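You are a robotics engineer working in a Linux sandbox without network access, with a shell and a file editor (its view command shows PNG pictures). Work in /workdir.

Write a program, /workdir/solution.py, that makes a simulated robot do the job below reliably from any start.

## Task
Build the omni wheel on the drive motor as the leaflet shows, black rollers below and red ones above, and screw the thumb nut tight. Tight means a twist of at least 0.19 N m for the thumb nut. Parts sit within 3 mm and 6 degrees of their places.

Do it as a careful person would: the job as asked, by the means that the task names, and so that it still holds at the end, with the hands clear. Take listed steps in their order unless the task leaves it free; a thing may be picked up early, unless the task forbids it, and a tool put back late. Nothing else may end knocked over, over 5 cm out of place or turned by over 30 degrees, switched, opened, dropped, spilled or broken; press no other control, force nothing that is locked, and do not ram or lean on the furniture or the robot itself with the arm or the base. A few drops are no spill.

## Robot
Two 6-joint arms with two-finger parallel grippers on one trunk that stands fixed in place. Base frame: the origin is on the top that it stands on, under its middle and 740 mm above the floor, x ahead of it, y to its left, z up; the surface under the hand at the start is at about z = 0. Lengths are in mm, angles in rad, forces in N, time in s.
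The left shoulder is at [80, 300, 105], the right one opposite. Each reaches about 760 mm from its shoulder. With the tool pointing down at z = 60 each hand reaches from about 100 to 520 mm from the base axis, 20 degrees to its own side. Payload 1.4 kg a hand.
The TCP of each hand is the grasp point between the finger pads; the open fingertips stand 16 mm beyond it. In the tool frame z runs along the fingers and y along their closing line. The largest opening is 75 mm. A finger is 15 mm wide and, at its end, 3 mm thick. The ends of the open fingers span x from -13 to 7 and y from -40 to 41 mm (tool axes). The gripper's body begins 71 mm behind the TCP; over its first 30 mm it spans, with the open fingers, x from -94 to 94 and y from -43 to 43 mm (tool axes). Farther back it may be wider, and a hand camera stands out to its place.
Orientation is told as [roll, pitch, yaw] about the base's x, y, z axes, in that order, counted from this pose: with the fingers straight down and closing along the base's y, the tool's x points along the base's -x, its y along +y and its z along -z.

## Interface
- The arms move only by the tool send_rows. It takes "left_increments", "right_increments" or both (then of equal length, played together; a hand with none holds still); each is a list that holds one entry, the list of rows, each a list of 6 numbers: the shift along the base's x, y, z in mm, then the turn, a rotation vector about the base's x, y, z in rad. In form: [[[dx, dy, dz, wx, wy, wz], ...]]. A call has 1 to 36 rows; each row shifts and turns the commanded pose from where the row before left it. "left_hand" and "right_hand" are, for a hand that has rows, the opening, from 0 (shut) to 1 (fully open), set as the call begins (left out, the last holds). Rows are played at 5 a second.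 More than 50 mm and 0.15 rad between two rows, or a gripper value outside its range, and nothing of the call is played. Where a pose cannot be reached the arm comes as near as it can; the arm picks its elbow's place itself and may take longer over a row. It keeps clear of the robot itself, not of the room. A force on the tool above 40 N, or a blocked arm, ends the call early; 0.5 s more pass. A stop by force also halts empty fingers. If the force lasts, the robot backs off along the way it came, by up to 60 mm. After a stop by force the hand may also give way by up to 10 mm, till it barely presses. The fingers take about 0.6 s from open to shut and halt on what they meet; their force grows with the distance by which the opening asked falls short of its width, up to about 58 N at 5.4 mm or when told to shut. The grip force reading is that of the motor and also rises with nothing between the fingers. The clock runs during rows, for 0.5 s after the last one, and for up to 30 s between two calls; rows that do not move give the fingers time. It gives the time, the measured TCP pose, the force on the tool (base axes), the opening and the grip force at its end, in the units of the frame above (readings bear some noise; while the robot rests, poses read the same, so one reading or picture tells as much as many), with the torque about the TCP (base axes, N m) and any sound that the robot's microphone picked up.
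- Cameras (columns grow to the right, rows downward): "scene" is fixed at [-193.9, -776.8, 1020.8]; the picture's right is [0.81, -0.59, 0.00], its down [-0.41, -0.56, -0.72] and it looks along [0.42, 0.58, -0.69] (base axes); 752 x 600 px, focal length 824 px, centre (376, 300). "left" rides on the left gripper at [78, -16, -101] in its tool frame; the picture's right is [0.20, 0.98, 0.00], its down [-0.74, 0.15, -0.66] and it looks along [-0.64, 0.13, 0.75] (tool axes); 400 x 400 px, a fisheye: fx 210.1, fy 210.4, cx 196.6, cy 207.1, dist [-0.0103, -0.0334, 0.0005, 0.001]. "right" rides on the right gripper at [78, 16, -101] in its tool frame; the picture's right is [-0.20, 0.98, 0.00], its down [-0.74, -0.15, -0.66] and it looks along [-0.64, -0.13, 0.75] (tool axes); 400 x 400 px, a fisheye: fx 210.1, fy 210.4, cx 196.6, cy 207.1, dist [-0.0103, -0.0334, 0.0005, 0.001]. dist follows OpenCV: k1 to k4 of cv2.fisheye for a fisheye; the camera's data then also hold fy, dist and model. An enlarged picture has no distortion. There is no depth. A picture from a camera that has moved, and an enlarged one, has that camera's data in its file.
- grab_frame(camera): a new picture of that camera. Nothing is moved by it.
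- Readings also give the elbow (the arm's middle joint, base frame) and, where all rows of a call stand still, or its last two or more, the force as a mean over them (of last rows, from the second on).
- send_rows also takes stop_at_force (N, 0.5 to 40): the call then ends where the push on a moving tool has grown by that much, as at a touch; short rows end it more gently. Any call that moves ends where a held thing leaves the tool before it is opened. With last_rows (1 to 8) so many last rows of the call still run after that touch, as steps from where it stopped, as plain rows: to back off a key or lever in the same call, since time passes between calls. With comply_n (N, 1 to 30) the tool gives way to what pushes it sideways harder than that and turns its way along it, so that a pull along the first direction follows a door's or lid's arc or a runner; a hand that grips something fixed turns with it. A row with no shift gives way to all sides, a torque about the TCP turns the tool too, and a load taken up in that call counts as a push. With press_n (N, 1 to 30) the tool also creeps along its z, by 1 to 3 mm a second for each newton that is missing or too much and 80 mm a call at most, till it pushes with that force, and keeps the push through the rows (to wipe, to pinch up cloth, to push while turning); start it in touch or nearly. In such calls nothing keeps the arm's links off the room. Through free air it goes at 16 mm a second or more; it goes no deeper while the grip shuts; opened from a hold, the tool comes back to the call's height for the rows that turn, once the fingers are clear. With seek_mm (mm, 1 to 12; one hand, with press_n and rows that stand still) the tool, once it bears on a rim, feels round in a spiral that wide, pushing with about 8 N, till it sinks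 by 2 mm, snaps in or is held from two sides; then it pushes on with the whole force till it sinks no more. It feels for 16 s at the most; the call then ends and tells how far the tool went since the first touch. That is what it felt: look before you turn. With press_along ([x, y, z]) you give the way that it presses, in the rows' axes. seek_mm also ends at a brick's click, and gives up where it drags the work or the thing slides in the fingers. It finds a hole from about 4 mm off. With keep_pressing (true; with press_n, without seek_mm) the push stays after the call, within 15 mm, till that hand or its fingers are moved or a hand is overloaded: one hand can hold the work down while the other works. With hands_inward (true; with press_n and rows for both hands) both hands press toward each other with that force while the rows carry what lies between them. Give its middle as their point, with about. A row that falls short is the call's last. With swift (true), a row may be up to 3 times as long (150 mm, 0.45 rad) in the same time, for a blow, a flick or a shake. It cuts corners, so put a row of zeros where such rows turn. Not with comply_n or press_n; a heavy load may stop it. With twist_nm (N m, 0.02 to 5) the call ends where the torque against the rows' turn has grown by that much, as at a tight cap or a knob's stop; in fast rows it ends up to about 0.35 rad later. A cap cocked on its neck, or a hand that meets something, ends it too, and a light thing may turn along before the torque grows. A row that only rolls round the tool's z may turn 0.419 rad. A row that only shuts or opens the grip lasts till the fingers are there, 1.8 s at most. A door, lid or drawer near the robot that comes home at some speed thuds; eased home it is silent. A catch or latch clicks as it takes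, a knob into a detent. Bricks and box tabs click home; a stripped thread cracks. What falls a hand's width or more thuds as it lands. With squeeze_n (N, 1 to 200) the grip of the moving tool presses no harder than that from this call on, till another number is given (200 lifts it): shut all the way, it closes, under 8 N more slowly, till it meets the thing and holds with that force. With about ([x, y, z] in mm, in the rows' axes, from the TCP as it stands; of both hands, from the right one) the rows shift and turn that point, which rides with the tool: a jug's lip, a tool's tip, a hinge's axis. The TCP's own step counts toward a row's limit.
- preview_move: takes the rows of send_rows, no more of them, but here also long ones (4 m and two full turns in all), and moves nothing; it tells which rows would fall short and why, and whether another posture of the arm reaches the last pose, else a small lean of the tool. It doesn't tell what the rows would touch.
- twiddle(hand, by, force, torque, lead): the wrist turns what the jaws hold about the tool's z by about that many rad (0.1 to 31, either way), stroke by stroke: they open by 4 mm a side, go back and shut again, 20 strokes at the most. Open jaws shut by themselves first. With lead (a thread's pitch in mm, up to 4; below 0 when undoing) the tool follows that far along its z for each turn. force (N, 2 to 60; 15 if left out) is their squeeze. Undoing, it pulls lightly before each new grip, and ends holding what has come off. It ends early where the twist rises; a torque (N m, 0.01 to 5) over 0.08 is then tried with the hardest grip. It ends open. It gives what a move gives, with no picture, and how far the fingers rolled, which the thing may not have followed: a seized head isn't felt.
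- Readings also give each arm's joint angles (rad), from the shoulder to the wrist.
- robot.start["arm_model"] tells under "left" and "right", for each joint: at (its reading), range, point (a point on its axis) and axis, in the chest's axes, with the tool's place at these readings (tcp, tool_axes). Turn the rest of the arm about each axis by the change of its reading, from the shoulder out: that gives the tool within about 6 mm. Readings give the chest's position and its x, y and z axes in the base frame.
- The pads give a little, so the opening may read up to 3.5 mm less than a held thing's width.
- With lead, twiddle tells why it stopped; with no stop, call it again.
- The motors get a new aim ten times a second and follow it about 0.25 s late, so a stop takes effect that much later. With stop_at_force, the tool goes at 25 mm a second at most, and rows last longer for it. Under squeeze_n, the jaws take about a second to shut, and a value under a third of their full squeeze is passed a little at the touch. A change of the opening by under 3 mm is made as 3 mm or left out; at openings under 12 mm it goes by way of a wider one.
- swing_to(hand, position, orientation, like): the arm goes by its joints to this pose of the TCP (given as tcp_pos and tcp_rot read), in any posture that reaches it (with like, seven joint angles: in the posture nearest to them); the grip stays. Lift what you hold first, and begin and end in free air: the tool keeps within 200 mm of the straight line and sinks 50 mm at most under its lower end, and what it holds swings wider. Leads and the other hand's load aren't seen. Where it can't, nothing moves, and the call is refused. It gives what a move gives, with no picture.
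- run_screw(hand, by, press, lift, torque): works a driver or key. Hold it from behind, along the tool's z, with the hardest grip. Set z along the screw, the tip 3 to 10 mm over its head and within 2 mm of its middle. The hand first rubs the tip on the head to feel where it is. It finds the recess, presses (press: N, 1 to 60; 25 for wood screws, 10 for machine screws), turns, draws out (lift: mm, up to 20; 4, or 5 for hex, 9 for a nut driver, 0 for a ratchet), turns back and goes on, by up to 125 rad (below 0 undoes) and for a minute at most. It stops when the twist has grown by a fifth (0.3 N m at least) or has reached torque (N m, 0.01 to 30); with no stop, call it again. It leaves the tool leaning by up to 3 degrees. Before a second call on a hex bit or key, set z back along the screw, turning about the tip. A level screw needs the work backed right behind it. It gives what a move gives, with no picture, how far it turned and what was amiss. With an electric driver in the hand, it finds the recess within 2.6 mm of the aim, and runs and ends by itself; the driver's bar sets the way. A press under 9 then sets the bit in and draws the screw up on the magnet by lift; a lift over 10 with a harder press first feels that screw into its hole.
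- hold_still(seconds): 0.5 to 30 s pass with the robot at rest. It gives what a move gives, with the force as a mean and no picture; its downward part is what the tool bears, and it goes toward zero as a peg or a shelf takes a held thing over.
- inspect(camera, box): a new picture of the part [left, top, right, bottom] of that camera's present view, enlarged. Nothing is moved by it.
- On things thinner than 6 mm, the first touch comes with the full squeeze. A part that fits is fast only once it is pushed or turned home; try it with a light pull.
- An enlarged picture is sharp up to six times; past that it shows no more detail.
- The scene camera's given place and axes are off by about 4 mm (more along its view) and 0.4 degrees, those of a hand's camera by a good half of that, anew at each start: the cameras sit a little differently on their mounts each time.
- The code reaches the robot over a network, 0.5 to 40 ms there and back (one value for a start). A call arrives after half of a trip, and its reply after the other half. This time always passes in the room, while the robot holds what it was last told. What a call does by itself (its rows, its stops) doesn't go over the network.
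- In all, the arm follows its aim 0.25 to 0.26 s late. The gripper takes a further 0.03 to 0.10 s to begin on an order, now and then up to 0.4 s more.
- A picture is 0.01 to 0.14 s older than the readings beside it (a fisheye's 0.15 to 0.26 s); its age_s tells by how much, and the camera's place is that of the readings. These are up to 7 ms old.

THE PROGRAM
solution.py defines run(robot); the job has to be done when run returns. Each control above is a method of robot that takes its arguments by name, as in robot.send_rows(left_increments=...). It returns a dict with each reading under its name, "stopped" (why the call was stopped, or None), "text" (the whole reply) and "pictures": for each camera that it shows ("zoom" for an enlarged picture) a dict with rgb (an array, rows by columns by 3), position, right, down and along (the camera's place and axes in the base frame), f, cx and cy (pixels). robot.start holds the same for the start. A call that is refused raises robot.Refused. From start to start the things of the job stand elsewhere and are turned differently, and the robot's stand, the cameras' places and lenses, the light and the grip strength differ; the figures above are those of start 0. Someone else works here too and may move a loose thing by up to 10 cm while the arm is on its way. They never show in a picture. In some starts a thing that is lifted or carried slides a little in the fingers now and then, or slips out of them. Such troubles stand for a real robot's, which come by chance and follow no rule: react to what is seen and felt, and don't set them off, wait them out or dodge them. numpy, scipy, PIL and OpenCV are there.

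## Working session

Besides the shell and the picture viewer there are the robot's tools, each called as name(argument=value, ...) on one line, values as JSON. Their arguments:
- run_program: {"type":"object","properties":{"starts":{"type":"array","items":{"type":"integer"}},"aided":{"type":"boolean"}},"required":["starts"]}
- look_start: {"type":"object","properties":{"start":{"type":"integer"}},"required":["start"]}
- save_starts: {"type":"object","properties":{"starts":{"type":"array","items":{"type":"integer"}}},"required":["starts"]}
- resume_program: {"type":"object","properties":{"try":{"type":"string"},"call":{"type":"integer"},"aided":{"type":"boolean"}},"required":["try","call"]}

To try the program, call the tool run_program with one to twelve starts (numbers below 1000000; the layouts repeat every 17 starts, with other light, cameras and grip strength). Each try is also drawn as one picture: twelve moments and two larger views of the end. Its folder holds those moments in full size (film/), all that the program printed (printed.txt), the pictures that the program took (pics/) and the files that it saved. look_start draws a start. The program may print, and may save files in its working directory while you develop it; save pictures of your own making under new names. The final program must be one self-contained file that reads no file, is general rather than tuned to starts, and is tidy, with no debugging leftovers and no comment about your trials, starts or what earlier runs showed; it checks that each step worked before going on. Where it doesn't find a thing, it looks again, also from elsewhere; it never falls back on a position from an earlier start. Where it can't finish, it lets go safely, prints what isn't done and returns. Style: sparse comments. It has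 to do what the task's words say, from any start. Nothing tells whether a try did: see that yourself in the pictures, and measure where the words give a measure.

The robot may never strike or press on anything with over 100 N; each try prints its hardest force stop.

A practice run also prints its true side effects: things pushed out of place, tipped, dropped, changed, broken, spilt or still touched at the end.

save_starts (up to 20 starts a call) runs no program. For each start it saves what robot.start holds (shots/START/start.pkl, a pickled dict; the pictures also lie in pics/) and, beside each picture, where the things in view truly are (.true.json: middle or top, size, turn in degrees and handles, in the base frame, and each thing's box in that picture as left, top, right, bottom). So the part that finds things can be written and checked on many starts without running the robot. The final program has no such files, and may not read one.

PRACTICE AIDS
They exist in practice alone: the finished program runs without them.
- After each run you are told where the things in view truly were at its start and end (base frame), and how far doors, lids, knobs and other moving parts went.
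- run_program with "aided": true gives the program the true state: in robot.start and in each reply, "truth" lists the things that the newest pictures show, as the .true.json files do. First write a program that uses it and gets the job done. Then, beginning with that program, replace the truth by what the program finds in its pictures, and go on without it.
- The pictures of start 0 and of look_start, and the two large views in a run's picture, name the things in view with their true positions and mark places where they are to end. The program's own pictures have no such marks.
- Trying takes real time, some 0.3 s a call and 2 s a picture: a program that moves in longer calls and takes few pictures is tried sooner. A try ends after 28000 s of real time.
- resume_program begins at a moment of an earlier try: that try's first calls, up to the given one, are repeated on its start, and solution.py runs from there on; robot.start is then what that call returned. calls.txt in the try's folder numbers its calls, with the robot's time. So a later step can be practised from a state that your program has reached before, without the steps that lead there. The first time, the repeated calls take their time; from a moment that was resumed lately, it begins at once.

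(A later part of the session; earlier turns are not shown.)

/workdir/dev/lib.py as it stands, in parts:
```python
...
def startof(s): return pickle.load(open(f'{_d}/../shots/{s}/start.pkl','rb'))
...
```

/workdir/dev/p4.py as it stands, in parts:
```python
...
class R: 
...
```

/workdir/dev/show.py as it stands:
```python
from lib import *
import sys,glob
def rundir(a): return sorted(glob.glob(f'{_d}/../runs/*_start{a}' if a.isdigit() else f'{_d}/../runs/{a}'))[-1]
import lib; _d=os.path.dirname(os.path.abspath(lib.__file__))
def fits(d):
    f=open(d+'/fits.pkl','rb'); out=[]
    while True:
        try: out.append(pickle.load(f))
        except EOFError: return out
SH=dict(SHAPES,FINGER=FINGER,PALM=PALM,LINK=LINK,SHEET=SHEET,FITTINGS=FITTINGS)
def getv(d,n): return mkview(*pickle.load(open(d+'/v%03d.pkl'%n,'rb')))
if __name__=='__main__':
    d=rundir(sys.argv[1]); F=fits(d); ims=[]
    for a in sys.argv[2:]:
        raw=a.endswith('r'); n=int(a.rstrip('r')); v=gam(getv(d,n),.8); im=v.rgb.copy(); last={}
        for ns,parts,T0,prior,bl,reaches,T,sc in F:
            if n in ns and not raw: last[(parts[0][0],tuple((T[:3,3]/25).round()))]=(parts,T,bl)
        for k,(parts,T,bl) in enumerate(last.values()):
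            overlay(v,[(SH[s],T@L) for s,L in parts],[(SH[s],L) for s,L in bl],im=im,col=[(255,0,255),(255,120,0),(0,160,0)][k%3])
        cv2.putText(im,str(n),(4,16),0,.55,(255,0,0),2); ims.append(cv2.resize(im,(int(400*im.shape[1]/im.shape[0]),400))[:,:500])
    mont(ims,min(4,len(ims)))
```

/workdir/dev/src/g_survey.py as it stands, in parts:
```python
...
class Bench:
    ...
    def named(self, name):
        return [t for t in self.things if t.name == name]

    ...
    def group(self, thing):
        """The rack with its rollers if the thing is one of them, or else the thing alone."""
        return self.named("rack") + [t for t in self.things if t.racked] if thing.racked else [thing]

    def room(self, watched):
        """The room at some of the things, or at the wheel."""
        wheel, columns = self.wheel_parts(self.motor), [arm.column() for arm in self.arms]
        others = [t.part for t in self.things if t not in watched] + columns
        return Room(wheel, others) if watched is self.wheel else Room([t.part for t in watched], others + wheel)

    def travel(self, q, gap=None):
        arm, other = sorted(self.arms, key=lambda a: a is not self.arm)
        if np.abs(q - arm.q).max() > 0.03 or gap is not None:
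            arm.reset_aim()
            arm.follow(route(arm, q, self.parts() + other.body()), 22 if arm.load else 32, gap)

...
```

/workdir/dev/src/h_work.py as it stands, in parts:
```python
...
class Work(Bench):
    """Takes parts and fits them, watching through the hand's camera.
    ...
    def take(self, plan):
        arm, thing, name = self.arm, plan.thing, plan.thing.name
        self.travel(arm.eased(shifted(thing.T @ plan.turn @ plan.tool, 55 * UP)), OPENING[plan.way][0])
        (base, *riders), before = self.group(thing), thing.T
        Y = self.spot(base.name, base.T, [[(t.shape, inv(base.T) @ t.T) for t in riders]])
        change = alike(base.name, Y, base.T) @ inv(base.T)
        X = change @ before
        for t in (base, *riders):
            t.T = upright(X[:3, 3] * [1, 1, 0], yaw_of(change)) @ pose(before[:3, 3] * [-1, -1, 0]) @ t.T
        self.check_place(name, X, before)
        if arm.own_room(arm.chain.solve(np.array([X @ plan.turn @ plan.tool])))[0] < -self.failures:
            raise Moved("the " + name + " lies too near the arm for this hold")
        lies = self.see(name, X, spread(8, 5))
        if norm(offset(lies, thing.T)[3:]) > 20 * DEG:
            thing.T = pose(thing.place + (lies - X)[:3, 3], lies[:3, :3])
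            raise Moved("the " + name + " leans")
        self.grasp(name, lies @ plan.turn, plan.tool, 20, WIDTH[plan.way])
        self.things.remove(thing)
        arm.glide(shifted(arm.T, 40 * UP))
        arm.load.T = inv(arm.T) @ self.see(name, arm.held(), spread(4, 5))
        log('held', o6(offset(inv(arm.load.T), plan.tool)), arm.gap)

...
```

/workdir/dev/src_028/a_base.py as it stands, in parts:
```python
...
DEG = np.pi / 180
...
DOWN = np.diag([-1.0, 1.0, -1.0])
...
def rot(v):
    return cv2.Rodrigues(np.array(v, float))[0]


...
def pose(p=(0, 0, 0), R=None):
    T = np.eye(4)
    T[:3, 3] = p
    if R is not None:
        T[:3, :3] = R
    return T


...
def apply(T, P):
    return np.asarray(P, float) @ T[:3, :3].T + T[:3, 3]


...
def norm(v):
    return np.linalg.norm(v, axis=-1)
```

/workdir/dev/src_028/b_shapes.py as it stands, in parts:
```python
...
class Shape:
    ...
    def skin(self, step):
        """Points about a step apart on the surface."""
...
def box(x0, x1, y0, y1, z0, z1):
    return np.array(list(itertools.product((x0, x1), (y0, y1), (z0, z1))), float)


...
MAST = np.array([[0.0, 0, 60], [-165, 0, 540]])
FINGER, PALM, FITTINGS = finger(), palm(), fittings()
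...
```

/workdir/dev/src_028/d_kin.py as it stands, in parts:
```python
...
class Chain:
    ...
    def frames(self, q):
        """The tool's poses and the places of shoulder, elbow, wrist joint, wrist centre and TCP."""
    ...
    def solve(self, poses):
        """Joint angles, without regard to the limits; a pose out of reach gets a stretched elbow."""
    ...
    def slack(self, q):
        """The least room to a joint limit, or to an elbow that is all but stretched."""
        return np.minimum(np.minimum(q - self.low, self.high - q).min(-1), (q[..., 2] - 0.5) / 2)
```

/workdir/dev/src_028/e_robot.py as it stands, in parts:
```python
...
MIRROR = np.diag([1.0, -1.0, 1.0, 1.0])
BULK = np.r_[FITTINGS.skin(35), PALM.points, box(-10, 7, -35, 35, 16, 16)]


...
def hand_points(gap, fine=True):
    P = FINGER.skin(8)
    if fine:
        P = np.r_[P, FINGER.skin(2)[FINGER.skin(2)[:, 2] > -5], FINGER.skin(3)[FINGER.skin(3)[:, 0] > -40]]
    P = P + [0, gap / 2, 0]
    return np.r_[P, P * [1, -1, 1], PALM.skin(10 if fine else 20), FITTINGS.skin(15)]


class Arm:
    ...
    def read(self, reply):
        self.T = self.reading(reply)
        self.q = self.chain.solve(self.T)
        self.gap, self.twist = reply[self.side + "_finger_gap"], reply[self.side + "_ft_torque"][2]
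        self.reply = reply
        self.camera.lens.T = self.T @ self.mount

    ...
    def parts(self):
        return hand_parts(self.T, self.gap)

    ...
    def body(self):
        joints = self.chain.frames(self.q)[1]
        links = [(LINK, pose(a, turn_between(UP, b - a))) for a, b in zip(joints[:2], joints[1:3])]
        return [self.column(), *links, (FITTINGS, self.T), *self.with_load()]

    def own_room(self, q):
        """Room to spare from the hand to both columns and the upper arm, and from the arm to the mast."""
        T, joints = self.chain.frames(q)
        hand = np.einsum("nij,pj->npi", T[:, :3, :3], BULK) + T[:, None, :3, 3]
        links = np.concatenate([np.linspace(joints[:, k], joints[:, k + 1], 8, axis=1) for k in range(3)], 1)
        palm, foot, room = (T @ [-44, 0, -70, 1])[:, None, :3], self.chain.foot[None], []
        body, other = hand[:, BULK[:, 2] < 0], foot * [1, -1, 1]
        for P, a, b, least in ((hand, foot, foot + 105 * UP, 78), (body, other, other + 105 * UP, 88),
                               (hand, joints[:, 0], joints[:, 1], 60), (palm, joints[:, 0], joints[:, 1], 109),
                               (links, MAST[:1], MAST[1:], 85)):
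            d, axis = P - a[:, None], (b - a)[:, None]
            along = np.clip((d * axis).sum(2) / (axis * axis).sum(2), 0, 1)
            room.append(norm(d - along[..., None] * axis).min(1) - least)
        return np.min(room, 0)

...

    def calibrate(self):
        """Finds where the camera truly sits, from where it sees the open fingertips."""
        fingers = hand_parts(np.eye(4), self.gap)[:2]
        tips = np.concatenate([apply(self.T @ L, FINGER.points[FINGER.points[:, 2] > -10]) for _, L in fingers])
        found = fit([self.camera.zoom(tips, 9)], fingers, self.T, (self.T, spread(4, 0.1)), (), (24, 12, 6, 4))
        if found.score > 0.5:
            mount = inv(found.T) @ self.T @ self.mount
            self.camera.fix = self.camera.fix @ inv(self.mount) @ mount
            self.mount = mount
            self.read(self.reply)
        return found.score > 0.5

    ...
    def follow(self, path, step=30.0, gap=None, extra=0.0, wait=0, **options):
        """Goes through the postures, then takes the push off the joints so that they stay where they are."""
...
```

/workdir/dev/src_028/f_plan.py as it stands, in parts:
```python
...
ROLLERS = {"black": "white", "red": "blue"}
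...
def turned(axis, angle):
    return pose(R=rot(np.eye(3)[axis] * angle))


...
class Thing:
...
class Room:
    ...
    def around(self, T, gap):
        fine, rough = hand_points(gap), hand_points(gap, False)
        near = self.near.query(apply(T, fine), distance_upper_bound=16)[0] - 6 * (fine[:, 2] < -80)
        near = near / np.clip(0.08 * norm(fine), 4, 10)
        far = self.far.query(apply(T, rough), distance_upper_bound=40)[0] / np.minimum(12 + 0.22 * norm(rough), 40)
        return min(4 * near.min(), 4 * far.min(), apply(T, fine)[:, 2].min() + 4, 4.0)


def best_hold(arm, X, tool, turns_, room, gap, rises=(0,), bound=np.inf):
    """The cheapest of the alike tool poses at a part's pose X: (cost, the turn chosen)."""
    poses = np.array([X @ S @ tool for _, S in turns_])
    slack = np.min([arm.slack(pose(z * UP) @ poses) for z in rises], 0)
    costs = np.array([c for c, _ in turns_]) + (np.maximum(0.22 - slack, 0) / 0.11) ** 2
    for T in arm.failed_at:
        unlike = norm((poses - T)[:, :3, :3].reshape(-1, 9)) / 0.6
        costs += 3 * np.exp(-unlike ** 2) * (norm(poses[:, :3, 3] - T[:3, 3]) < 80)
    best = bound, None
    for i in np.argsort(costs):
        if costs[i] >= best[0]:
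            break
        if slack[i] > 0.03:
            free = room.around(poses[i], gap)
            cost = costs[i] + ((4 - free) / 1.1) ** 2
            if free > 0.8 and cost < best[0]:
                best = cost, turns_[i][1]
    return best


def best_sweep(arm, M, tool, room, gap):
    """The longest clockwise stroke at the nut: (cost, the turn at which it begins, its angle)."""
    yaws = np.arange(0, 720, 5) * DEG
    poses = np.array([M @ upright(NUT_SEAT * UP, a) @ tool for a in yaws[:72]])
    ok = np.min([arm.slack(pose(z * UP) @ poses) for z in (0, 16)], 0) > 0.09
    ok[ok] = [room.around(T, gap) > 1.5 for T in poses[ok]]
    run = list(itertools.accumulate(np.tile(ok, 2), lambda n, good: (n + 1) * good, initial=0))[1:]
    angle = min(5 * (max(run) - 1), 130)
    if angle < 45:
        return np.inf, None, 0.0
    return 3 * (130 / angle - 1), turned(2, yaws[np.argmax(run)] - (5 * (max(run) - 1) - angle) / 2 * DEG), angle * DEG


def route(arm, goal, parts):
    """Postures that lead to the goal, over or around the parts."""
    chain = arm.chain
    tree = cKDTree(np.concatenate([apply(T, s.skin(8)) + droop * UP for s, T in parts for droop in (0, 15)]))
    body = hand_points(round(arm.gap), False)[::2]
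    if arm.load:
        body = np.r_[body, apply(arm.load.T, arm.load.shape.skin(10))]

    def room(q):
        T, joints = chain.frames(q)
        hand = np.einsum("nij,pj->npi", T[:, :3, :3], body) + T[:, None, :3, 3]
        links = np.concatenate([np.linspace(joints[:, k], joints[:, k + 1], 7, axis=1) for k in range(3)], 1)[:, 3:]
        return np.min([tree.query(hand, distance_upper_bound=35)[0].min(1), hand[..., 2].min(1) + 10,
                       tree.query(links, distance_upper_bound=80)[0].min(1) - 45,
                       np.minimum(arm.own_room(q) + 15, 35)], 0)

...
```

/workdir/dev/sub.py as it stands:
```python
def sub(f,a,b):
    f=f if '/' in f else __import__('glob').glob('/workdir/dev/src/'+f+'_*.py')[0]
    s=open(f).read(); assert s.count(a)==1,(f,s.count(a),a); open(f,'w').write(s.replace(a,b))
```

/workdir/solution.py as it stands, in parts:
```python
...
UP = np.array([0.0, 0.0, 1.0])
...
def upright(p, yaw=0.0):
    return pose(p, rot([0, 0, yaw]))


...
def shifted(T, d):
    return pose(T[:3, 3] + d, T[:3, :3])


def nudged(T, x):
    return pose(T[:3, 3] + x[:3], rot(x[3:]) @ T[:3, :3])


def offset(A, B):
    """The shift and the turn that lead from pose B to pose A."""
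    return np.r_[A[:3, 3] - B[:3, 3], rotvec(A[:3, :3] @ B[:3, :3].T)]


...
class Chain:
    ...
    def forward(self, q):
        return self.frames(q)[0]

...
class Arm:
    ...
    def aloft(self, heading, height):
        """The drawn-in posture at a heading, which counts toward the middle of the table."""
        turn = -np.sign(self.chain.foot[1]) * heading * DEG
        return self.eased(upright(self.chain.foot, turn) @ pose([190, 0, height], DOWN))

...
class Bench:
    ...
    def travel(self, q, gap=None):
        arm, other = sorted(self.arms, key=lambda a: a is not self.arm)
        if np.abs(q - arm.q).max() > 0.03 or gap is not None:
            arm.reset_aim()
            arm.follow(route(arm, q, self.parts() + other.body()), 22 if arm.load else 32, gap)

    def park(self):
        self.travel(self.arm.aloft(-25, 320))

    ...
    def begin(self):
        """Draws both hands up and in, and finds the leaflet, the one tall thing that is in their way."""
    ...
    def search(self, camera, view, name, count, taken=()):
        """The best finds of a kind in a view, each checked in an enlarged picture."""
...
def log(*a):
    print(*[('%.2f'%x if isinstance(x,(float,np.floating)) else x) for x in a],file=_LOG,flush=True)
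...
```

```bash
cd /workdir/dev; cat > p9.py <<'EOF'
from show import *
exec(open('p4.py').read().split('for s in map')[0])
d=rundir('028_start139')
f=sorted(glob.glob(d+'/survey*.pkl'),key=lambda x:int(x.split('survey')[-1][:-4]))[1]
M,th=pickle.load(open(f,'rb'))
r=R(); r.start=startof(3); w=Work(r); w.motor=M
w.things=[Thing(n,T,n in ROLLERS) for n,T in th]; b=w.named('black')[0]; room=w.room(w.group(b))
print(np.round(np.c_[w.arms[0].chain.low,w.arms[0].chain.high].T,2))
for a in w.arms:
  for flip in (0,np.pi):
    print(a.side,flip,'  cols: roll -55..55; cell: joint slack*100(j)/own room/free')
    for p in range(-30,61,10):
        tool=pose([0,0,0],rot([0,-p*DEG,0])@DOWN)@pose([2,0,-10]); row=[]
        for roll in range(-55,56,10):
            G=b.T@turned(2,flip)@turned(0,roll*DEG)@tool; q=a.chain.solve(np.array([G]))
            s=np.minimum(q-a.chain.low,a.chain.high-q)[0]
            row.append('%4.0f(%d)/%3.0f/%.0f'%(100*a.chain.slack(q)[0],s.argmin(),a.own_room(q)[0],room.around(G,41)) if a.chain.slack(q)[0]>-.1 else '      -      ')
        if any('/' in x for x in row): print('%3d'%p,*row)
EOF
python3 p9.py
```

```text
[[-2.58 -1.54  0.03 -1.54  0.03 -2.06]
 [ 3.02  2.06  3.05  1.54  3.11  2.06]]
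left 0   cols: roll -55..55; cell: joint slack*100(j)/own room/free
left 3.141592653589793   cols: roll -55..55; cell: joint slack*100(j)/own room/free
 30    9(2)/ 38/0    3(2)/ 26/0   -4(2)/ 12/0       -             -             -             -             -             -             -             -             -      
 40   34(4)/ 33/0   32(4)/ 21/0   30(4)/  9/0   27(2)/ -2/1   25(2)/-13/3   23(2)/-24/2   20(2)/-32/0   18(2)/-46/0   15(2)/-62/0   13(2)/-75/0   11(2)/-85/0   11(4)/-83/0
 50   48(4)/ 26/-9   47(4)/ 16/-7   46(4)/  6/-4   44(1)/ -4/0   43(1)/-13/3   41(1)/-21/2   40(1)/-27/0   38(4)/-43/0   37(4)/-62/0   36(4)/-73/0   36(4)/-84/0   36(4)/-84/-3
 60   58(3)/ 19/-22   58(3)/ 10/-23   57(3)/  2/-23   56(3)/ -6/-21   55(3)/-12/-18   54(3)/-18/-13   53(1)/-32/-10   52(4)/-53/-8   51(4)/-72/-12   50(4)/-75/-15   50(4)/-76/-16   49(4)/-71/-16
right 0   cols: roll -55..55; cell: joint slack*100(j)/own room/free
-30   19(2)/-69/-4   20(2)/-68/0   22(2)/-64/0   26(2)/-55/0   31(2)/-44/0   37(2)/-30/0   39(3)/-16/2   35(3)/ -9/3   30(3)/ -9/2   24(3)/ -7/0   18(3)/ -5/0   11(3)/ -1/-4
-20   13(2)/-69/0   15(2)/-71/0   18(2)/-68/0   23(2)/-58/0   29(2)/-46/0   35(2)/-30/0   38(3)/-17/2   34(3)/-10/3   29(3)/ -9/2   23(3)/ -7/0   16(3)/ -5/0    9(3)/ -1/0
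-10    9(2)/-67/0    8(3)/-63/0   11(3)/-55/0   23(2)/-50/0   28(2)/-43/0   35(2)/-33/0   36(3)/-21/2   33(3)/-10/3   28(3)/ -9/2   21(3)/ -7/0   14(3)/ -5/0    7(3)/ -1/0
  0       -             -             -         16(1)/-62/0   30(2)/-51/0   34(3)/-37/0   33(3)/-23/2   30(3)/-10/3   25(3)/ -9/3   19(3)/ -7/0   12(3)/ -4/0    4(3)/ -0/0
 10   11(3)/-69/0   -8(3)/-72/0       -             -          7(5)/-51/0   21(5)/-38/0   29(5)/-23/2   27(3)/-10/3   22(3)/ -9/2   16(3)/ -7/0    9(3)/ -4/0    2(3)/  0/0
 20    2(5)/-76/0       -             -             -             -             -          2(5)/-20/2   13(5)/-10/4   18(3)/ -8/2   13(3)/ -6/0    6(3)/ -3/0   -1(3)/  1/0
 30       -             -             -             -             -             -             -         -6(5)/-10/4    5(5)/ -8/1    8(3)/ -5/0    3(3)/ -2/0   -4(3)/  2/0
 40       -             -             -             -             -             -             -             -         -9(5)/ -7/1    3(5)/ -5/-0   -1(3)/ -2/-2   -7(3)/  1/-2
 50       -             -             -             -             -             -             -             -             -         -9(5)/ -6/-1   -5(3)/ -3/-1  -10(3)/ -0/-3
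 60       -             -             -             -             -             -             -             -             -             -         -9(3)/ -4/-16       -      
right 3.141592653589793   cols: roll -55..55; cell: joint slack*100(j)/own room/free
-30    3(3)/  2/-4   11(3)/ -2/-1   18(3)/ -5/0   25(3)/ -8/1   31(3)/-10/1   36(3)/-11/2   40(3)/-17/1   42(3)/-42/0   44(3)/-54/0   44(3)/-71/0   42(3)/-60/0   39(3)/-74/-4
-20    3(3)/  1/-0   12(3)/ -3/0   20(3)/ -6/0   27(3)/ -9/2   33(3)/-10/4   39(3)/-11/3   43(3)/-17/1   45(3)/-37/0   41(2)/-55/0   38(2)/-68/0   36(2)/-70/0   37(2)/-71/0
-10    4(3)/  0/-2   13(3)/ -4/0   21(3)/ -7/0   28(3)/ -9/3   35(3)/-10/4   40(3)/-11/3   44(3)/-18/1   40(2)/-36/0   34(2)/-52/0   30(2)/-62/0   28(2)/-70/0   28(2)/-66/0
  0    4(3)/ -1/-0   13(3)/ -5/0   21(3)/ -7/0   29(3)/ -9/3   35(3)/-10/4   41(3)/-12/2   42(2)/-24/1   35(2)/-38/0   29(2)/-47/0   25(2)/-56/0   22(2)/-60/0   21(2)/-64/0
 10    4(3)/ -1/0   13(3)/ -5/0   21(3)/ -8/0   28(3)/-10/2   34(3)/-10/4   39(3)/-16/2   39(2)/-29/0   32(2)/-45/0   26(2)/-58/0   22(2)/-67/0   17(2)/-69/0   15(2)/-68/0
 20    4(3)/ -2/0   12(3)/ -5/0   19(3)/ -8/0   26(3)/-10/1   31(3)/-10/4   35(3)/-17/2   36(3)/-30/0   31(2)/-44/0   11(1)/-56/0    4(3)/-65/0   -6(3)/-69/0   -3(0)/-70/0
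 30    3(3)/ -2/0   10(3)/ -5/0   17(3)/ -8/0   22(3)/ -9/1   26(3)/-10/3   28(3)/-16/2   24(5)/-30/0   11(5)/-42/0       -             -             -         -1(0)/-72/0
 40    2(3)/ -2/0    8(3)/ -5/0   14(3)/ -7/0   18(3)/ -9/1   11(5)/ -9/3   -0(5)/-19/2       -             -             -             -             -          0(5)/-73/0
 50    1(3)/ -1/-9    6(3)/ -5/-7   10(3)/ -7/-4    0(5)/ -8/0       -             -             -             -             -             -             -             -      
 60   -0(3)/ -1/-22    3(3)/ -4/-23   -5(5)/ -6/-23       -             -             -             -             -             -             -             -             -      
```

```bash
cd /workdir/dev; cat build.py; cat exp/e13.py | head -50
```

```text
"""build.py            final program (debug lines stripped)
build.py dbg [extra]  with exp/dbg.py logging (and extra files at the end)"""
import glob,sys,os,re
d=os.path.dirname(os.path.abspath(__file__))
src=''.join(open(f).read() for f in sorted(glob.glob(d+'/src/[a-z]_*.py')))
if len(sys.argv)==1: src=re.sub(r'(?m)^ *log\(.*\n','',src)
else: src+=''.join(open(f).read() for f in [d+'/exp/dbg.py']+sys.argv[2:])
open(d+'/../solution.py','w').write(src.rstrip()+'\n')
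def run(robot):
    w=Work(robot); a=w.arms[1]; w.arm=a
    def show(tag,q):
        print(tag,'err',((a.q-q)*1e3).round(),o6(offset(a.T,a.chain.forward(q))))
    def centre(q):
        a.play([q+LAG*k*(-1)**i for i,k in enumerate(np.linspace(1.8,0,8)) for _ in (0,1,2,3)]+[q]*3)
    def sync():
        t=a.reply['time']; a.read(robot.swing_to(hand='right',position=list(a.reply['right_tcp_pos']),orientation=list(a.reply['right_tcp_rot']),like=list(a.reply['right_joint angles']))); print('swing took',a.reply['time']-t,o6(offset(a.T,T0)))
    a.glide(shifted(a.T,[-80,0,80]),30); q0=a.q.copy(); centre(q0); show('start',q0)
    for row in ([0.14,0,0,0,0,0.00044],[0,0.1,0,0,0,-0.001],[0,0,0.04,0,0,0]):
        for _ in range(3): a.read(robot.send_rows(right_increments=[[row]*36]))
        a.aim=nudged(a.aim,np.array(row)*108); centre(q0); show(str(row),q0)
    T0=a.T; sync(); a.aim=T0; centre(q0); show('synced',q0)
    a.read(robot.send_rows(right_increments=[[[0,0,40,0,0,0]]*4])); show('too high',q0); print([l[:200] for l in a.reply['text'].split('\n') if not l.startswith(('left_','right_','time','chest'))])
    T0=a.T; sync(); a.aim=T0; centre(a.q.copy()); a.follow([q0]); centre(q0); show('back',q0)
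```

```bash
cd /workdir/dev; cat > exp/e14.py <<'EOF'


import re,pickle
def run(robot):
    w=Work(robot); w.begin()
    for w.arm in w.arms: w.park()
    out=[]
    def probe(a,foot,gap,head,flip,pitch,roll,axis=106,z=22):
        tool=pose([0,0,0],rot([0,-pitch*DEG,0])@DOWN)@pose([2,0,-10])
        G=lambda r: upright(foot,head*DEG)@upright([r,0,z],axis*DEG)@turned(2,flip)@turned(0,roll*DEG)@tool
        q1=a.chain.solve(shifted(G(150),80*UP))
        rs=np.arange(140,70,-2.5)
        poses=list(a.chain.forward(np.linspace(a.q,q1,8)[1:]))+[G(r) for r in rs]
        rows=[]; aim=a.aim
        for T in poses:
            d=offset(T,aim); rows.append([*d[:3].round(1).tolist(),*d[3:].round(4).tolist()]); aim=nudged(aim,np.array(rows[-1]))
        t=robot.preview_move(**{a.side+'_increments':[rows]})['text']
        m=re.search(r'rows? (\d+)',t); k=int(m.group(1))-8 if m else None
        q=a.chain.solve(np.array(poses[7:])); own=a.own_room(q); sl=a.chain.slack(q)
        mine=rs[np.argmax((own<0)|(sl<0))]
        log('PROBE',a.side,gap,head,round(flip),pitch,roll,axis,'robot',rs[k] if k is not None and k>=0 else k,'mine',mine,'|',t[:230].replace('\n',' '))
        out.append((a.side,gap,head,flip,pitch,roll,axis,k,t,poses))
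    L,Rr=w.arms; foot=Rr.chain.foot
    for gap in (75,41):
        w.arm=Rr; w.travel(Rr.aloft(10,260),gap)
        for flip,sg in ((0,1),(np.pi,-1)):
            for pitch in (-10,10):
                for roll in (5,15,25,35): probe(Rr,foot,gap,0,flip,pitch,sg*roll)
        for axis in (90,60,30,0):
            for roll in (0,20): probe(Rr,foot,gap,0,0,0,roll,axis)
        w.park()
        w.arm=L; w.travel(L.aloft(80,260),gap)
        for pitch in (40,50):
            for roll in (5,-5,-15,-25): probe(L,foot,gap,0,np.pi,pitch,roll)
        w.park()
    pickle.dump(out,open('probe.pkl','wb'))
EOF
python3 build.py dbg exp/e14.py
```

```text
(no output)
```

run_program(starts=[139])

```text
start 139: the program ran to its end; ended at 60 s after 93 calls; force stops 0; side effects: none; picture: runs/029_start139/film.png
truly, at the start (base frame, mm): drive motor middle [304.0, -117.0, 72.0], turned 18.0 degrees; white star plate middle [299.0, 98.0, 15.0], turned 91.0 degrees; blue star plate middle [344.0, 333.0, 21.0], turned 33.0 degrees; yellow star plate middle [445.0, 77.0, 18.0], turned -97.0 degrees; black roller middle [173.0, -302.0, 22.0], turned -74.0 degrees; black roller middle [246.0, -374.0, 22.0], turned -74.0 degrees; black roller middle [269.0, -274.0, 22.0], turned -74.0 degrees; black roller middle [342.0, -346.0, 22.0], turned -74.0 degrees; red roller middle [198.0, -388.0, 22.0], turned -74.0 degrees; red roller middle [221.0, -288.0, 22.0], turned -74.0 degrees; red roller middle [294.0, -360.0, 22.0], turned -74.0 degrees; red roller middle [317.0, -260.0, 22.0], turned -74.0 degrees; thumb nut middle [550.0, -341.0, 8.0], turned -131.0 degrees; round block middle [402.0, 281.0, 7.0], turned -104.0 degrees; roller rack middle [258.0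, -324.0, 13.0], turned -74.0 degrees; round block middle [330.0, 145.0, 7.0], turned -94.0 degrees
truly, at the end (base frame, mm): drive motor middle [304.0, -117.0, 72.0], turned 18.0 degrees; white star plate middle [299.0, 98.0, 15.0], turned 91.0 degrees; blue star plate middle [344.0, 333.0, 21.0], turned 33.0 degrees; yellow star plate middle [445.0, 77.0, 18.0], turned -97.0 degrees; black roller middle [173.0, -302.0, 22.0], turned -74.0 degrees; black roller middle [246.0, -374.0, 22.0], turned -74.0 degrees; black roller middle [269.0, -274.0, 22.0], turned -74.0 degrees; black roller middle [342.0, -346.0, 22.0], turned -74.0 degrees; red roller middle [198.0, -388.0, 22.0], turned -74.0 degrees; red roller middle [221.0, -288.0, 22.0], turned -74.0 degrees; red roller middle [294.0, -360.0, 22.0], turned -74.0 degrees; red roller middle [317.0, -260.0, 22.0], turned -74.0 degrees; thumb nut middle [550.0, -341.0, 8.0], turned -131.0 degrees; roller rack middle [258.0, -324.0, 13.0], turned -74.0 degrees; round block middle [402.0, 281.0, 7.0], turned -104.0 degrees; round block middle [330.0, 145.0, 7.0], turned -94.0 degrees
```

```bash
cd /workdir; grep PROBE runs/029_start139/log.txt | cut -c1-200 | sed 's/Nothing was moved.//' | awk -F'|' '{print $1, (NR%12==1? $2: "")}'; grep -v PROBE runs/029_start139/log.txt | tail -3 | cut -c1-200
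```

```text
PROBE right 75 0 0 -10 5 106 robot 125.00 mine 125.00   right hand would fall short: row 14, 15, 16, 17, 18, 19, 20, 21, 22, 23, 24, 25, 26, 27, 28, 29, 30, 31, 32, 33, 34, 35 (row 14: the arm would m
PROBE right 75 0 0 -10 15 106 robot 112.50 mine 112.50  
PROBE right 75 0 0 -10 25 106 robot -3 mine 112.50  
PROBE right 75 0 0 -10 35 106 robot -5 mine 110.00  
PROBE right 75 0 0 10 5 106 robot 127.50 mine 125.00  
PROBE right 75 0 0 10 15 106 robot -2 mine 112.50  
PROBE right 75 0 0 10 25 106 robot -5 mine 112.50  
PROBE right 75 0 0 10 35 106 robot -6 mine 110.00  
PROBE right 75 0 3 -10 -5 106 robot 112.50 mine 112.50  
PROBE right 75 0 3 -10 -15 106 robot 102.50 mine 112.50  
PROBE right 75 0 3 -10 -25 106 robot -4 mine 112.50  
PROBE right 75 0 3 -10 -35 106 robot -5 mine 110.00  
PROBE right 75 0 3 10 -5 106 robot 122.50 mine 117.50   right hand would fall short: row 15, 16, 17, 18, 19, 20, 21, 22, 23, 24, 25, 26, 27, 28, 29, 30, 31, 32, 33, 34, 35 (row 15: the arm would meet 
PROBE right 75 0 3 10 -15 106 robot 110.00 mine 112.50  
PROBE right 75 0 3 10 -25 106 robot -3 mine 112.50  
PROBE right 75 0 3 10 -35 106 robot -5 mine 110.00  
PROBE right 75 0 0 0 0 90 robot 127.50 mine 120.00  
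PROBE right 75 0 0 0 20 90 robot -2 mine 112.50  
PROBE right 75 0 0 0 0 60 robot 120.00 mine 125.00  
PROBE right 75 0 0 0 20 60 robot 97.50 mine 110.00  
PROBE right 75 0 0 0 0 30 robot 140.00 mine 140.00  
PROBE right 75 0 0 0 20 30 robot 87.50 mine 140.00  
PROBE right 75 0 0 0 0 0 robot 140.00 mine 140.00  
PROBE right 75 0 0 0 20 0 robot 140.00 mine 140.00  
PROBE left 75 0 3 40 5 106 robot 140.00 mine 137.50   left hand would fall short: row 8, 9, 10, 11, 12, 13, 14, 15, 16, 17, 18, 19, 20, 21, 22, 23, 24, 25, 26, 27, 28, 29, 30, 31, 32, 33, 34, 35 (row 
PROBE left 75 0 3 40 -5 106 robot 122.50 mine 127.50  
PROBE left 75 0 3 40 -15 106 robot 107.50 mine 115.00  
PROBE left 75 0 3 40 -25 106 robot 95.00 mine 102.50  
PROBE left 75 0 3 50 5 106 robot 140.00 mine 135.00  
PROBE left 75 0 3 50 -5 106 robot 122.50 mine 125.00  
PROBE left 75 0 3 50 -15 106 robot 105.00 mine 115.00  
PROBE left 75 0 3 50 -25 106 robot 95.00 mine 102.50  
PROBE right 41 0 0 -10 5 106 robot 107.50 mine 125.00  
PROBE right 41 0 0 -10 15 106 robot 92.50 mine 112.50  
PROBE right 41 0 0 -10 25 106 robot -3 mine 112.50  
PROBE right 41 0 0 -10 35 106 robot -5 mine 110.00  
PROBE right 41 0 0 10 5 106 robot 110.00 mine 125.00   right hand would fall short: row 20, 21, 22, 23, 24, 25, 26, 27, 28, 29, 30, 31, 32, 33, 34, 35 (row 20: the arm would meet the robot's body; sho
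PROBE right 41 0 0 10 15 106 robot -2 mine 112.50  
PROBE right 41 0 0 10 25 106 robot -5 mine 112.50  
PROBE right 41 0 0 10 35 106 robot -6 mine 110.00  
PROBE right 41 0 3 -10 -5 106 robot 97.50 mine 112.50  
PROBE right 41 0 3 -10 -15 106 robot 87.50 mine 112.50  
PROBE right 41 0 3 -10 -25 106 robot -4 mine 112.50  
PROBE right 41 0 3 -10 -35 106 robot -6 mine 110.00  
PROBE right 41 0 3 10 -5 106 robot 107.50 mine 117.50  
PROBE right 41 0 3 10 -15 106 robot 95.00 mine 112.50  
PROBE right 41 0 3 10 -25 106 robot -3 mine 112.50  
PROBE right 41 0 3 10 -35 106 robot -5 mine 110.00  
PROBE right 41 0 0 0 0 90 robot 110.00 mine 120.00   right hand would fall short: row 20, 21, 22, 23, 24, 25, 26, 27, 28, 29, 30, 31, 32, 33, 34, 35 (row 20: the arm would meet the robot's body; short
PROBE right 41 0 0 0 20 90 robot -2 mine 112.50  
PROBE right 41 0 0 0 0 60 robot 107.50 mine 125.00  
PROBE right 41 0 0 0 20 60 robot 85.00 mine 110.00  
PROBE right 41 0 0 0 0 30 robot 140.00 mine 140.00  
PROBE right 41 0 0 0 20 30 robot 87.50 mine 140.00  
PROBE right 41 0 0 0 0 0 robot 140.00 mine 140.00  
PROBE right 41 0 0 0 20 0 robot 140.00 mine 140.00  
PROBE left 41 0 3 40 5 106 robot 117.50 mine 137.50  
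PROBE left 41 0 3 40 -5 106 robot 105.00 mine 127.50  
PROBE left 41 0 3 40 -15 106 robot 87.50 mine 115.00  
PROBE left 41 0 3 40 -25 106 robot 77.50 mine 102.50  
PROBE left 41 0 3 50 5 106 robot 117.50 mine 135.00   left hand would fall short: row 17, 18, 19, 20, 21, 22, 23, 24, 25, 26, 27, 28, 29, 30, 31, 32, 33, 34, 35 (row 17: the arm would meet the other a
PROBE left 41 0 3 50 -5 106 robot 102.50 mine 125.00  
PROBE left 41 0 3 50 -15 106 robot 85.00 mine 115.00  
PROBE left 41 0 3 50 -25 106 robot 75.00 mine 102.50  
  mv right 32 0.00 None [-437.1, -457.9, 1414.0, 1485.5, 1570.3, -0.6] [-611.3, -62.6, -182.1, -3.3, -4.7, -13.4] [0.3, -3.7, 2.4, 0.3, -9.2, -16.9] [0.0, 0.5, 1.8, 0.9, 0.9, 1.6] [12.4, 14.7, 14.7, 1
  mv left 32 0.00 41 [1397.0, -399.0, 1590.0, 1490.7, 1571.1, 0.7] [1834.1, 64.9, 181.1, 18.0, -13.2, -9.0] [-1.1, 9.0, -2.2, 10.3, -11.9, -12.5] [0.0, -5.2, -0.5, 3.8, -1.8, -1.9] [6.0, 13.2, 13.8, 9
  mv left 32 0.00 None [-435.4, -458.0, 1414.1, 1485.5, 1571.4, 0.7] [-1830.7, -67.3, -174.5, -15.3, 10.5, 13.1] [3.1, -4.0, 3.0, -12.8, 20.1, 23.2] [0.0, -1.6, -1.4, 8.0, -4.8, -3.7] [6.4, 11.4, 14.3
```

```bash
cd /workdir/dev; cat > p10.py <<'EOF'
from show import *
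import re
exec(open('p4.py').read().split('for s in map')[0])
r=R(); r.start=startof(3); w=Work(r)
out=pickle.load(open('../runs/029_start139/probe.pkl','rb'))
rs=np.arange(140,70,-2.5)
def dist(P,a,b):
    ax=b-a; t=np.clip((P-a)@ax/(ax@ax),0,1); return norm(P-a-t[:,None]*ax)
for side,gap,head,flip,pitch,roll,axis,k,t,poses in out:
    m=re.search(r'fall short: row ([\d, ]+)',t); rows=[int(x) for x in m.group(1).split(',')] if m else []
    free=[i for i in range(8,36) if i not in rows]
    why=re.findall(r'\(row \d+: ([^;]*);',t)
    if not free: print(side,gap,round(flip),pitch,roll,axis,'never',why[:1]); continue
    last=free[-1]; T=poses[last-1]; a=w.arms[side=='right']; q=a.chain.solve(T); J=a.chain.frames(q)[1]
    F=FINGER.skin(3)+[0,gap/2,0]; F=np.r_[F,F*[1,-1,1]]
    foot=w.arms[1].chain.foot
    s=''
    for nm,P in (('fing',F),('palm',PALM.skin(6)),('fit',FITTINGS.skin(6))):
        d=dist(apply(T,P),foot,foot+105*UP); u=dist(apply(T,P),J[0],J[1])
        s+=' %s col %.0f@%s'%(nm,d.min(),P[d.argmin()].round().astype(int).tolist() if nm=='fing' else '')+(' up %.0f@%s'%(u.min(),P[u.argmin()].round().astype(int).tolist() if nm=='fing' else '') if side=='right' else '')
    print(side[0],gap,round(flip),pitch,roll,axis,'r',rs[last-8],'own %.0f sl %.2f'%(a.own_room(q[None])[0],a.chain.slack(q)),s,(why[0][-18:] if why else ''))
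EOF
python3 p10.py
```

```text
r 75 0 -10 5 106 r 127.5 own 2 sl 0.42  fing col 69@[-28, 60, -58] up 52@[-30, 60, -58] palm col 86@ up 67@ fit col 121@ up 101@ t the robot's body
r 75 0 -10 15 106 r 115.0 own 1 sl 0.35  fing col 68@[-28, 58, -48] up 51@[-30, 60, -58] palm col 88@ up 69@ fit col 125@ up 106@ t the robot's body
r 75 0 -10 25 106 r 97.5 own -16 sl 0.27  fing col 59@[-15, 42, 4] up 45@[-28, 58, -48] palm col 86@ up 66@ fit col 126@ up 107@ s at the shoulder)
r 75 0 -10 35 106 r 85.0 own -26 sl 0.22  fing col 50@[-6, 41, 15] up 45@[-24, 57, -44] palm col 89@ up 69@ fit col 130@ up 111@ s at the shoulder)
r 75 0 10 5 106 r 130.0 own 4 sl 0.31  fing col 72@[-48, 60, -58] up 53@[-48, 60, -58] palm col 90@ up 70@ fit col 119@ up 101@ t the robot's body
r 75 0 10 15 106 r 112.5 own -1 sl 0.28  fing col 68@[-42, 58, -48] up 49@[-40, 58, -48] palm col 89@ up 69@ fit col 122@ up 104@ s at the shoulder)
r 75 0 10 25 106 r 95.0 own -18 sl 0.22  fing col 57@[-6, 41, 15] up 45@[-33, 58, -48] palm col 88@ up 68@ fit col 125@ up 106@ s at the shoulder)
r 75 0 10 35 106 r 85.0 own -25 sl 0.17  fing col 50@[-6, 41, 15] up 48@[-30, 54, -37] palm col 94@ up 74@ fit col 133@ up 112@ s at the shoulder)
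r 75 3 -10 -5 106 r 115.0 own 1 sl 0.42  fing col 65@[10, -58, -48] up 47@[11, -59, -56] palm col 84@ up 64@ fit col 91@ up 79@ t the robot's body
r 75 3 -10 -15 106 r 105.0 own -9 sl 0.35  fing col 65@[5, -41, 15] up 48@[10, -59, -50] palm col 87@ up 68@ fit col 101@ up 87@ t the robot's body
r 75 3 -10 -25 106 r 92.5 own -20 sl 0.28  fing col 54@[4, -40, 16] up 46@[10, -58, -48] palm col 90@ up 70@ fit col 108@ up 92@ s at the shoulder)
r 75 3 -10 -35 106 r 82.5 own -28 sl 0.22  fing col 46@[4, -40, 16] up 48@[9, -55, -41] palm col 94@ up 74@ fit col 117@ up 99@ s at the shoulder)
r 75 3 10 -5 106 r 125.0 own 6 sl 0.44  fing col 68@[11, -59, -56] up 50@[9, -60, -58] palm col 85@ up 66@ fit col 104@ up 91@ t the robot's body
r 75 3 10 -15 106 r 112.5 own -2 sl 0.35  fing col 67@[10, -58, -48] up 48@[11, -59, -56] palm col 87@ up 67@ fit col 109@ up 95@ t the robot's body
r 75 3 10 -25 106 r 100.0 own -13 sl 0.27  fing col 61@[5, -41, 15] up 48@[10, -58, -48] palm col 90@ up 70@ fit col 113@ up 99@ s at the shoulder)
r 75 3 10 -35 106 r 87.5 own -24 sl 0.20  fing col 51@[5, -41, 15] up 48@[10, -57, -45] palm col 93@ up 73@ fit col 118@ up 103@ s at the shoulder)
r 75 0 0 0 90 r 130.0 own 8 sl 0.46  fing col 71@[-3, 60, -58] up 54@[-9, 60, -58] palm col 87@ up 68@ fit col 117@ up 105@ t the robot's body
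r 75 0 0 20 90 r 100.0 own -12 sl 0.30  fing col 60@[-1, 41, 15] up 47@[-6, 58, -48] palm col 87@ up 67@ fit col 121@ up 108@ s at the shoulder)
r 75 0 0 0 60 r 122.5 own -4 sl 0.49  fing col 68@[11, 59, -56] up 50@[11, 59, -56] palm col 83@ up 63@ fit col 74@ up 62@ t the robot's body
r 75 0 0 20 60 r 100.0 own -12 sl 0.34  fing col 64@[5, 41, 15] up 45@[10, 59, -50] palm col 84@ up 65@ fit col 91@ up 77@ t the robot's body
right 75 0 0 0 30 never ["the arm would meet the robot's body"]
r 75 0 0 20 30 r 90.0 own -26 sl 0.37  fing col 66@[11, 59, -56] up 50@[11, 56, -56] palm col 77@ up 58@ fit col 50@ up 36@ t the robot's body
right 75 0 0 0 0 never ["the arm would meet the robot's body"]
right 75 0 0 20 0 never ["the arm would meet the robot's body"]
left 75 3 40 5 106 never ['the arm would meet the other arm']
l 75 3 40 -5 106 r 125.0 own -3 sl 0.23  fing col 66@[3, -58, -48] palm col 84@ fit col 117@ meet the other arm
l 75 3 40 -15 106 r 110.0 own -5 sl 0.27  fing col 61@[5, -58, -48] palm col 82@ fit col 114@ meet the other arm
l 75 3 40 -25 106 r 97.5 own -4 sl 0.31  fing col 58@[6, -44, -6] palm col 84@ fit col 113@ meet the other arm
left 75 3 50 5 106 never ['the arm would meet the other arm']
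l 75 3 50 -5 106 r 125.0 own -1 sl 0.42  fing col 66@[-6, -58, -48] palm col 84@ fit col 116@ meet the other arm
l 75 3 50 -15 106 r 107.5 own -6 sl 0.44  fing col 58@[3, -58, -48] palm col 81@ fit col 112@ meet the other arm
l 75 3 50 -25 106 r 97.5 own -5 sl 0.47  fing col 56@[8, -50, -29] palm col 83@ fit col 111@ meet the other arm
r 41 0 -10 5 106 r 110.0 own -13 sl 0.38  fing col 69@[-21, 42, -58] up 53@[-25, 42, -58] palm col 70@ up 51@ fit col 108@ up 88@ t the robot's body
r 41 0 -10 15 106 r 95.0 own -19 sl 0.31  fing col 65@[-22, 42, -48] up 49@[-25, 42, -58] palm col 69@ up 50@ fit col 111@ up 92@ t the robot's body
r 41 0 -10 25 106 r 82.5 own -31 sl 0.26  fing col 59@[-15, 25, 4] up 48@[-22, 42, -48] palm col 72@ up 53@ fit col 116@ up 96@ s at the shoulder)
r 41 0 -10 35 106 r 72.5 own -39 sl 0.22  fing col 51@[-6, 24, 15] up 50@[-22, 42, -48] palm col 78@ up 58@ fit col 121@ up 102@ s at the shoulder)
r 41 0 10 5 106 r 112.5 own -13 sl 0.32  fing col 72@[-46, 42, -58] up 53@[-43, 42, -58] palm col 73@ up 53@ fit col 104@ up 86@ t the robot's body
r 41 0 10 15 106 r 95.0 own -19 sl 0.26  fing col 68@[-37, 42, -48] up 49@[-35, 42, -50] palm col 72@ up 52@ fit col 107@ up 89@ s at the shoulder)
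r 41 0 10 25 106 r 80.0 own -33 sl 0.21  fing col 57@[-6, 24, 15] up 47@[-31, 42, -48] palm col 74@ up 54@ fit col 112@ up 94@ s at the shoulder)
r 41 0 10 35 106 r 72.5 own -38 sl 0.17  fing col 51@[-6, 24, 15] up 52@[-26, 41, -46] palm col 82@ up 62@ fit col 122@ up 102@ s at the shoulder)
r 41 3 -10 -5 106 r 100.0 own -14 sl 0.40  fing col 66@[10, -42, -48] up 49@[11, -42, -56] palm col 69@ up 50@ fit col 78@ up 68@ t the robot's body
r 41 3 -10 -15 106 r 90.0 own -24 sl 0.34  fing col 65@[5, -24, 15] up 49@[10, -42, -54] palm col 73@ up 53@ fit col 88@ up 76@ t the robot's body
r 41 3 -10 -25 106 r 77.5 own -35 sl 0.28  fing col 53@[4, -23, 16] up 48@[10, -42, -48] palm col 75@ up 55@ fit col 96@ up 81@ s at the shoulder)
r 41 3 -10 -35 106 r 72.5 own -38 sl 0.22  fing col 50@[4, -23, 16] up 54@[10, -42, -48] palm col 84@ up 64@ fit col 108@ up 92@ s at the shoulder)
r 41 3 10 -5 106 r 110.0 own -9 sl 0.40  fing col 70@[11, -42, -56] up 52@[9, -42, -58] palm col 70@ up 51@ fit col 93@ up 82@ t the robot's body
r 41 3 10 -15 106 r 97.5 own -17 sl 0.32  fing col 68@[10, -42, -48] up 51@[9, -42, -58] palm col 72@ up 53@ fit col 98@ up 86@ t the robot's body
r 41 3 10 -25 106 r 85.0 own -28 sl 0.26  fing col 61@[5, -24, 15] up 50@[10, -42, -48] palm col 75@ up 56@ fit col 103@ up 90@ s at the shoulder)
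r 41 3 10 -35 106 r 72.5 own -39 sl 0.20  fing col 49@[5, -24, 15] up 50@[10, -42, -48] palm col 79@ up 59@ fit col 107@ up 94@ s at the shoulder)
r 41 0 0 0 90 r 112.5 own -9 sl 0.41  fing col 70@[-3, 42, -58] up 54@[-9, 42, -58] palm col 70@ up 51@ fit col 102@ up 94@ t the robot's body
r 41 0 0 20 90 r 85.0 own -27 sl 0.28  fing col 61@[-1, 24, 15] up 49@[-8, 42, -50] palm col 72@ up 52@ fit col 109@ up 98@ s at the shoulder)
r 41 0 0 0 60 r 110.0 own -14 sl 0.46  fing col 68@[11, 42, -56] up 51@[11, 42, -56] palm col 70@ up 51@ fit col 64@ up 55@ t the robot's body
r 41 0 0 20 60 r 87.5 own -24 sl 0.32  fing col 64@[5, 24, 15] up 47@[10, 42, -54] palm col 72@ up 52@ fit col 82@ up 69@ t the robot's body
right 41 0 0 0 30 never ["the arm would meet the robot's body"]
r 41 0 0 20 30 r 90.0 own -26 sl 0.37  fing col 71@[10, 42, -50] up 53@[11, 42, -56] palm col 77@ up 58@ fit col 50@ up 36@ t the robot's body
right 41 0 0 0 0 never ["the arm would meet the robot's body"]
right 41 0 0 20 0 never ["the arm would meet the robot's body"]
l 41 3 40 5 106 r 120.0 own -16 sl 0.22  fing col 68@[-21, -42, -58] palm col 65@ fit col 94@ meet the other arm
l 41 3 40 -5 106 r 107.5 own -17 sl 0.25  fing col 66@[-6, -42, -48] palm col 67@ fit col 103@ meet the other arm
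l 41 3 40 -15 106 r 90.0 own -21 sl 0.29  fing col 59@[-1, -42, -48] palm col 65@ fit col 105@ meet the other arm
l 41 3 40 -25 106 r 80.0 own -18 sl 0.33  fing col 56@[5, -25, 7] palm col 69@ fit col 106@ meet the other arm
l 41 3 50 5 106 r 120.0 own -12 sl 0.41  fing col 67@[-43, -42, -58] palm col 65@ fit col 91@ meet the other arm
l 41 3 50 -5 106 r 105.0 own -16 sl 0.43  fing col 64@[-15, -42, -48] palm col 66@ fit col 98@ meet the other arm
l 41 3 50 -15 106 r 87.5 own -20 sl 0.46  fing col 57@[-6, -42, -48] palm col 64@ fit col 101@ meet the other arm
l 41 3 50 -25 106 r 77.5 own -18 sl 0.48  fing col 52@[6, -27, -6] palm col 68@ fit col 104@ meet the other arm
```

```bash
cd /workdir/dev; cat > /tmp/ed.py <<'EOF'
from sub import sub
sub('e','''BULK = np.r_[FITTINGS.skin(35), PALM.points, box(-10, 7, -35, 35, 16, 16)]
''','''BULK = np.r_[FITTINGS.skin(35), PALM.points]
FLANK = np.r_[box(-6, 6, 3, 3, 16, 16)[::4], np.linspace([-88, 21, -48], [11, 21, -48], 5),
              np.linspace([-94, 22, -58], [12, 22, -58], 5)]
''')
src=open('src/e_robot.py').read()
a=src.index('    def own_room'); b=src.index('    def calibrate')
new='''    def own_room(self, q, gap):
        """Room to spare from the hand to both columns and the upper arm, and from the arm to the mast."""
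        T, joints = self.chain.frames(q)
        flank = FLANK + [0, gap / 2, 0]
        hand = np.einsum("nij,pj->npi", T[:, :3, :3], np.r_[BULK, flank, flank * [1, -1, 1]]) + T[:, None, :3, 3]
        links = np.concatenate([np.linspace(joints[:, k], joints[:, k + 1], 8, axis=1) for k in range(3)], 1)
        own, other, room = self.chain.foot[None], self.chain.foot[None] * [1, -1, 1], []
        for P, a, b, least in ((hand, own, own + 105 * UP, 76), (hand, other, other + 105 * UP, 76),
                               (hand, joints[:, 0], joints[:, 1], 58), (links, MAST[:1], MAST[1:], 85)):
            d, axis = P - a[:, None], (b - a)[:, None]
            along = np.clip((d * axis).sum(2) / (axis * axis).sum(2), 0, 1)
            room.append(norm(d - along[..., None] * axis).min(1) - least)
        return np.min(room, 0)

    def slack(self, poses, gap):
        """How freely the arm takes these poses; under 0.03 it does not."""
        q = self.chain.solve(poses)
        return np.minimum(self.chain.slack(q), 0.03 + self.own_room(q, gap) / 160)

'''
open('src/e_robot.py','w').write(src[:a]+new+src[b:])
sub('f','arm.slack(pose(z * UP) @ poses) for z in rises','arm.slack(pose(z * UP) @ poses, gap) for z in rises')
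sub('f','arm.slack(pose(z * UP) @ poses) for z in (0, 16)','arm.slack(pose(z * UP) @ poses, gap) for z in (0, 16)')
sub('f','def route(arm, goal, parts):','def route(arm, goal, parts, gap):')
sub('f','hand_points(round(arm.gap), False)','hand_points(gap, False)')
sub('f','arm.own_room(q) + 15','arm.own_room(q, gap) + 15')
sub('g','''            arm.follow(route(arm, q, self.parts() + other.body()), 22 if arm.load else 32, gap)''',
'''            path = route(arm, q, self.parts() + other.body(), gap or round(arm.gap))
            arm.follow(path, 22 if arm.load else 32, gap)''')
sub('h','arm.own_room(arm.chain.solve(np.array([X @ plan.turn @ plan.tool])))[0] < -self.failures','arm.own_room(arm.chain.solve(np.array([X @ plan.turn @ plan.tool])), arm.gap)[0] < -self.failures')
EOF
PYTHONPATH=. python3 /tmp/ed.py; grep -n 'own_room\|\.slack(' src/*.py | cut -c1-140; sed -i 's/a.own_room(q\[None\])/a.own_room(q[None],gap)/' p10.py; python3 p10.py | awk '{print $1,$2,$3,$4,$5,$6,$7,$8,$9,$10}' | paste - - - | column -t | cut -c1-200; python3 p8.py 2>&1 | head -10
```

```text
src/e_robot.py:107:    def own_room(self, q, gap):
src/e_robot.py:124:        return np.minimum(self.chain.slack(q), 0.03 + self.own_room(q, gap) / 160)
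src/e_robot.py:189:        return q[np.argmax(np.minimum(self.chain.slack(q), 0.04))]
src/f_plan.py:92:    slack = np.min([arm.slack(pose(z * UP) @ poses, gap) for z in rises], 0)
src/f_plan.py:113:    ok = np.min([arm.slack(pose(z * UP) @ poses, gap) for z in (0, 16)], 0) > 0.09
src/f_plan.py:136:                       np.minimum(arm.own_room(q, gap) + 15, 35)], 0)
src/h_work.py:138:        if arm.own_room(arm.chain.solve(np.array([X @ plan.turn @ plan.tool])), arm.gap)[0] < -self.failures:
src/h_work.py:231:                if arm.chain.slack(q) < -0.06:
[('rack', array([ 250., -328.]), 106), ('black', array([ 334., -351.]), 106), ('black', array([ 238., -378.]), 106), ('black', array([ 261., -278.]), 106), ('black', array([ 165., -305.]), 106)]
[('rack', array([ 248., -328.]), 106), ('black', array([ 164., -306.]), 106)]
0 0 0 [ 164. -306.   22.] ['l black 12.0 p35 r-25', 'l ends inf', 'r black 4.3 p10 r20', 'r ends inf']
0 -8 0 [ 156. -306.   22.] ['l black inf', 'l ends inf', 'r black inf', 'r ends inf']
0 8 0 [ 172. -306.   22.] ['l black 4.8 p35 r-15', 'l ends inf', 'r black 3.1 p10 r20', 'r ends inf']
0 16 0 [ 180. -306.   22.] ['l black 4.3 p40 r-15', 'l ends inf', 'r black 2.3 p5 r-20', 'r ends inf']
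0 0 8 [ 164. -298.   22.] ['l black 7.5 p35 r-20', 'l ends inf', 'r black 4.2 p5 r20', 'r ends inf']
0 0 -8 [ 164. -314.   22.] ['l black inf', 'l ends inf', 'r black 4.3 p-0 r-20', 'r ends inf']
0 8 8 [ 172. -298.   22.] ['l black 4.2 p35 r-15', 'l ends inf', 'r black 3.0 p5 r20', 'r ends inf']
0 8 -8 [ 172. -314.   22.] ['l black 8.3 p40 r-20', 'l ends inf', 'r black 3.2 p-0 r-20', 'r ends inf']bash: column: command not found
```

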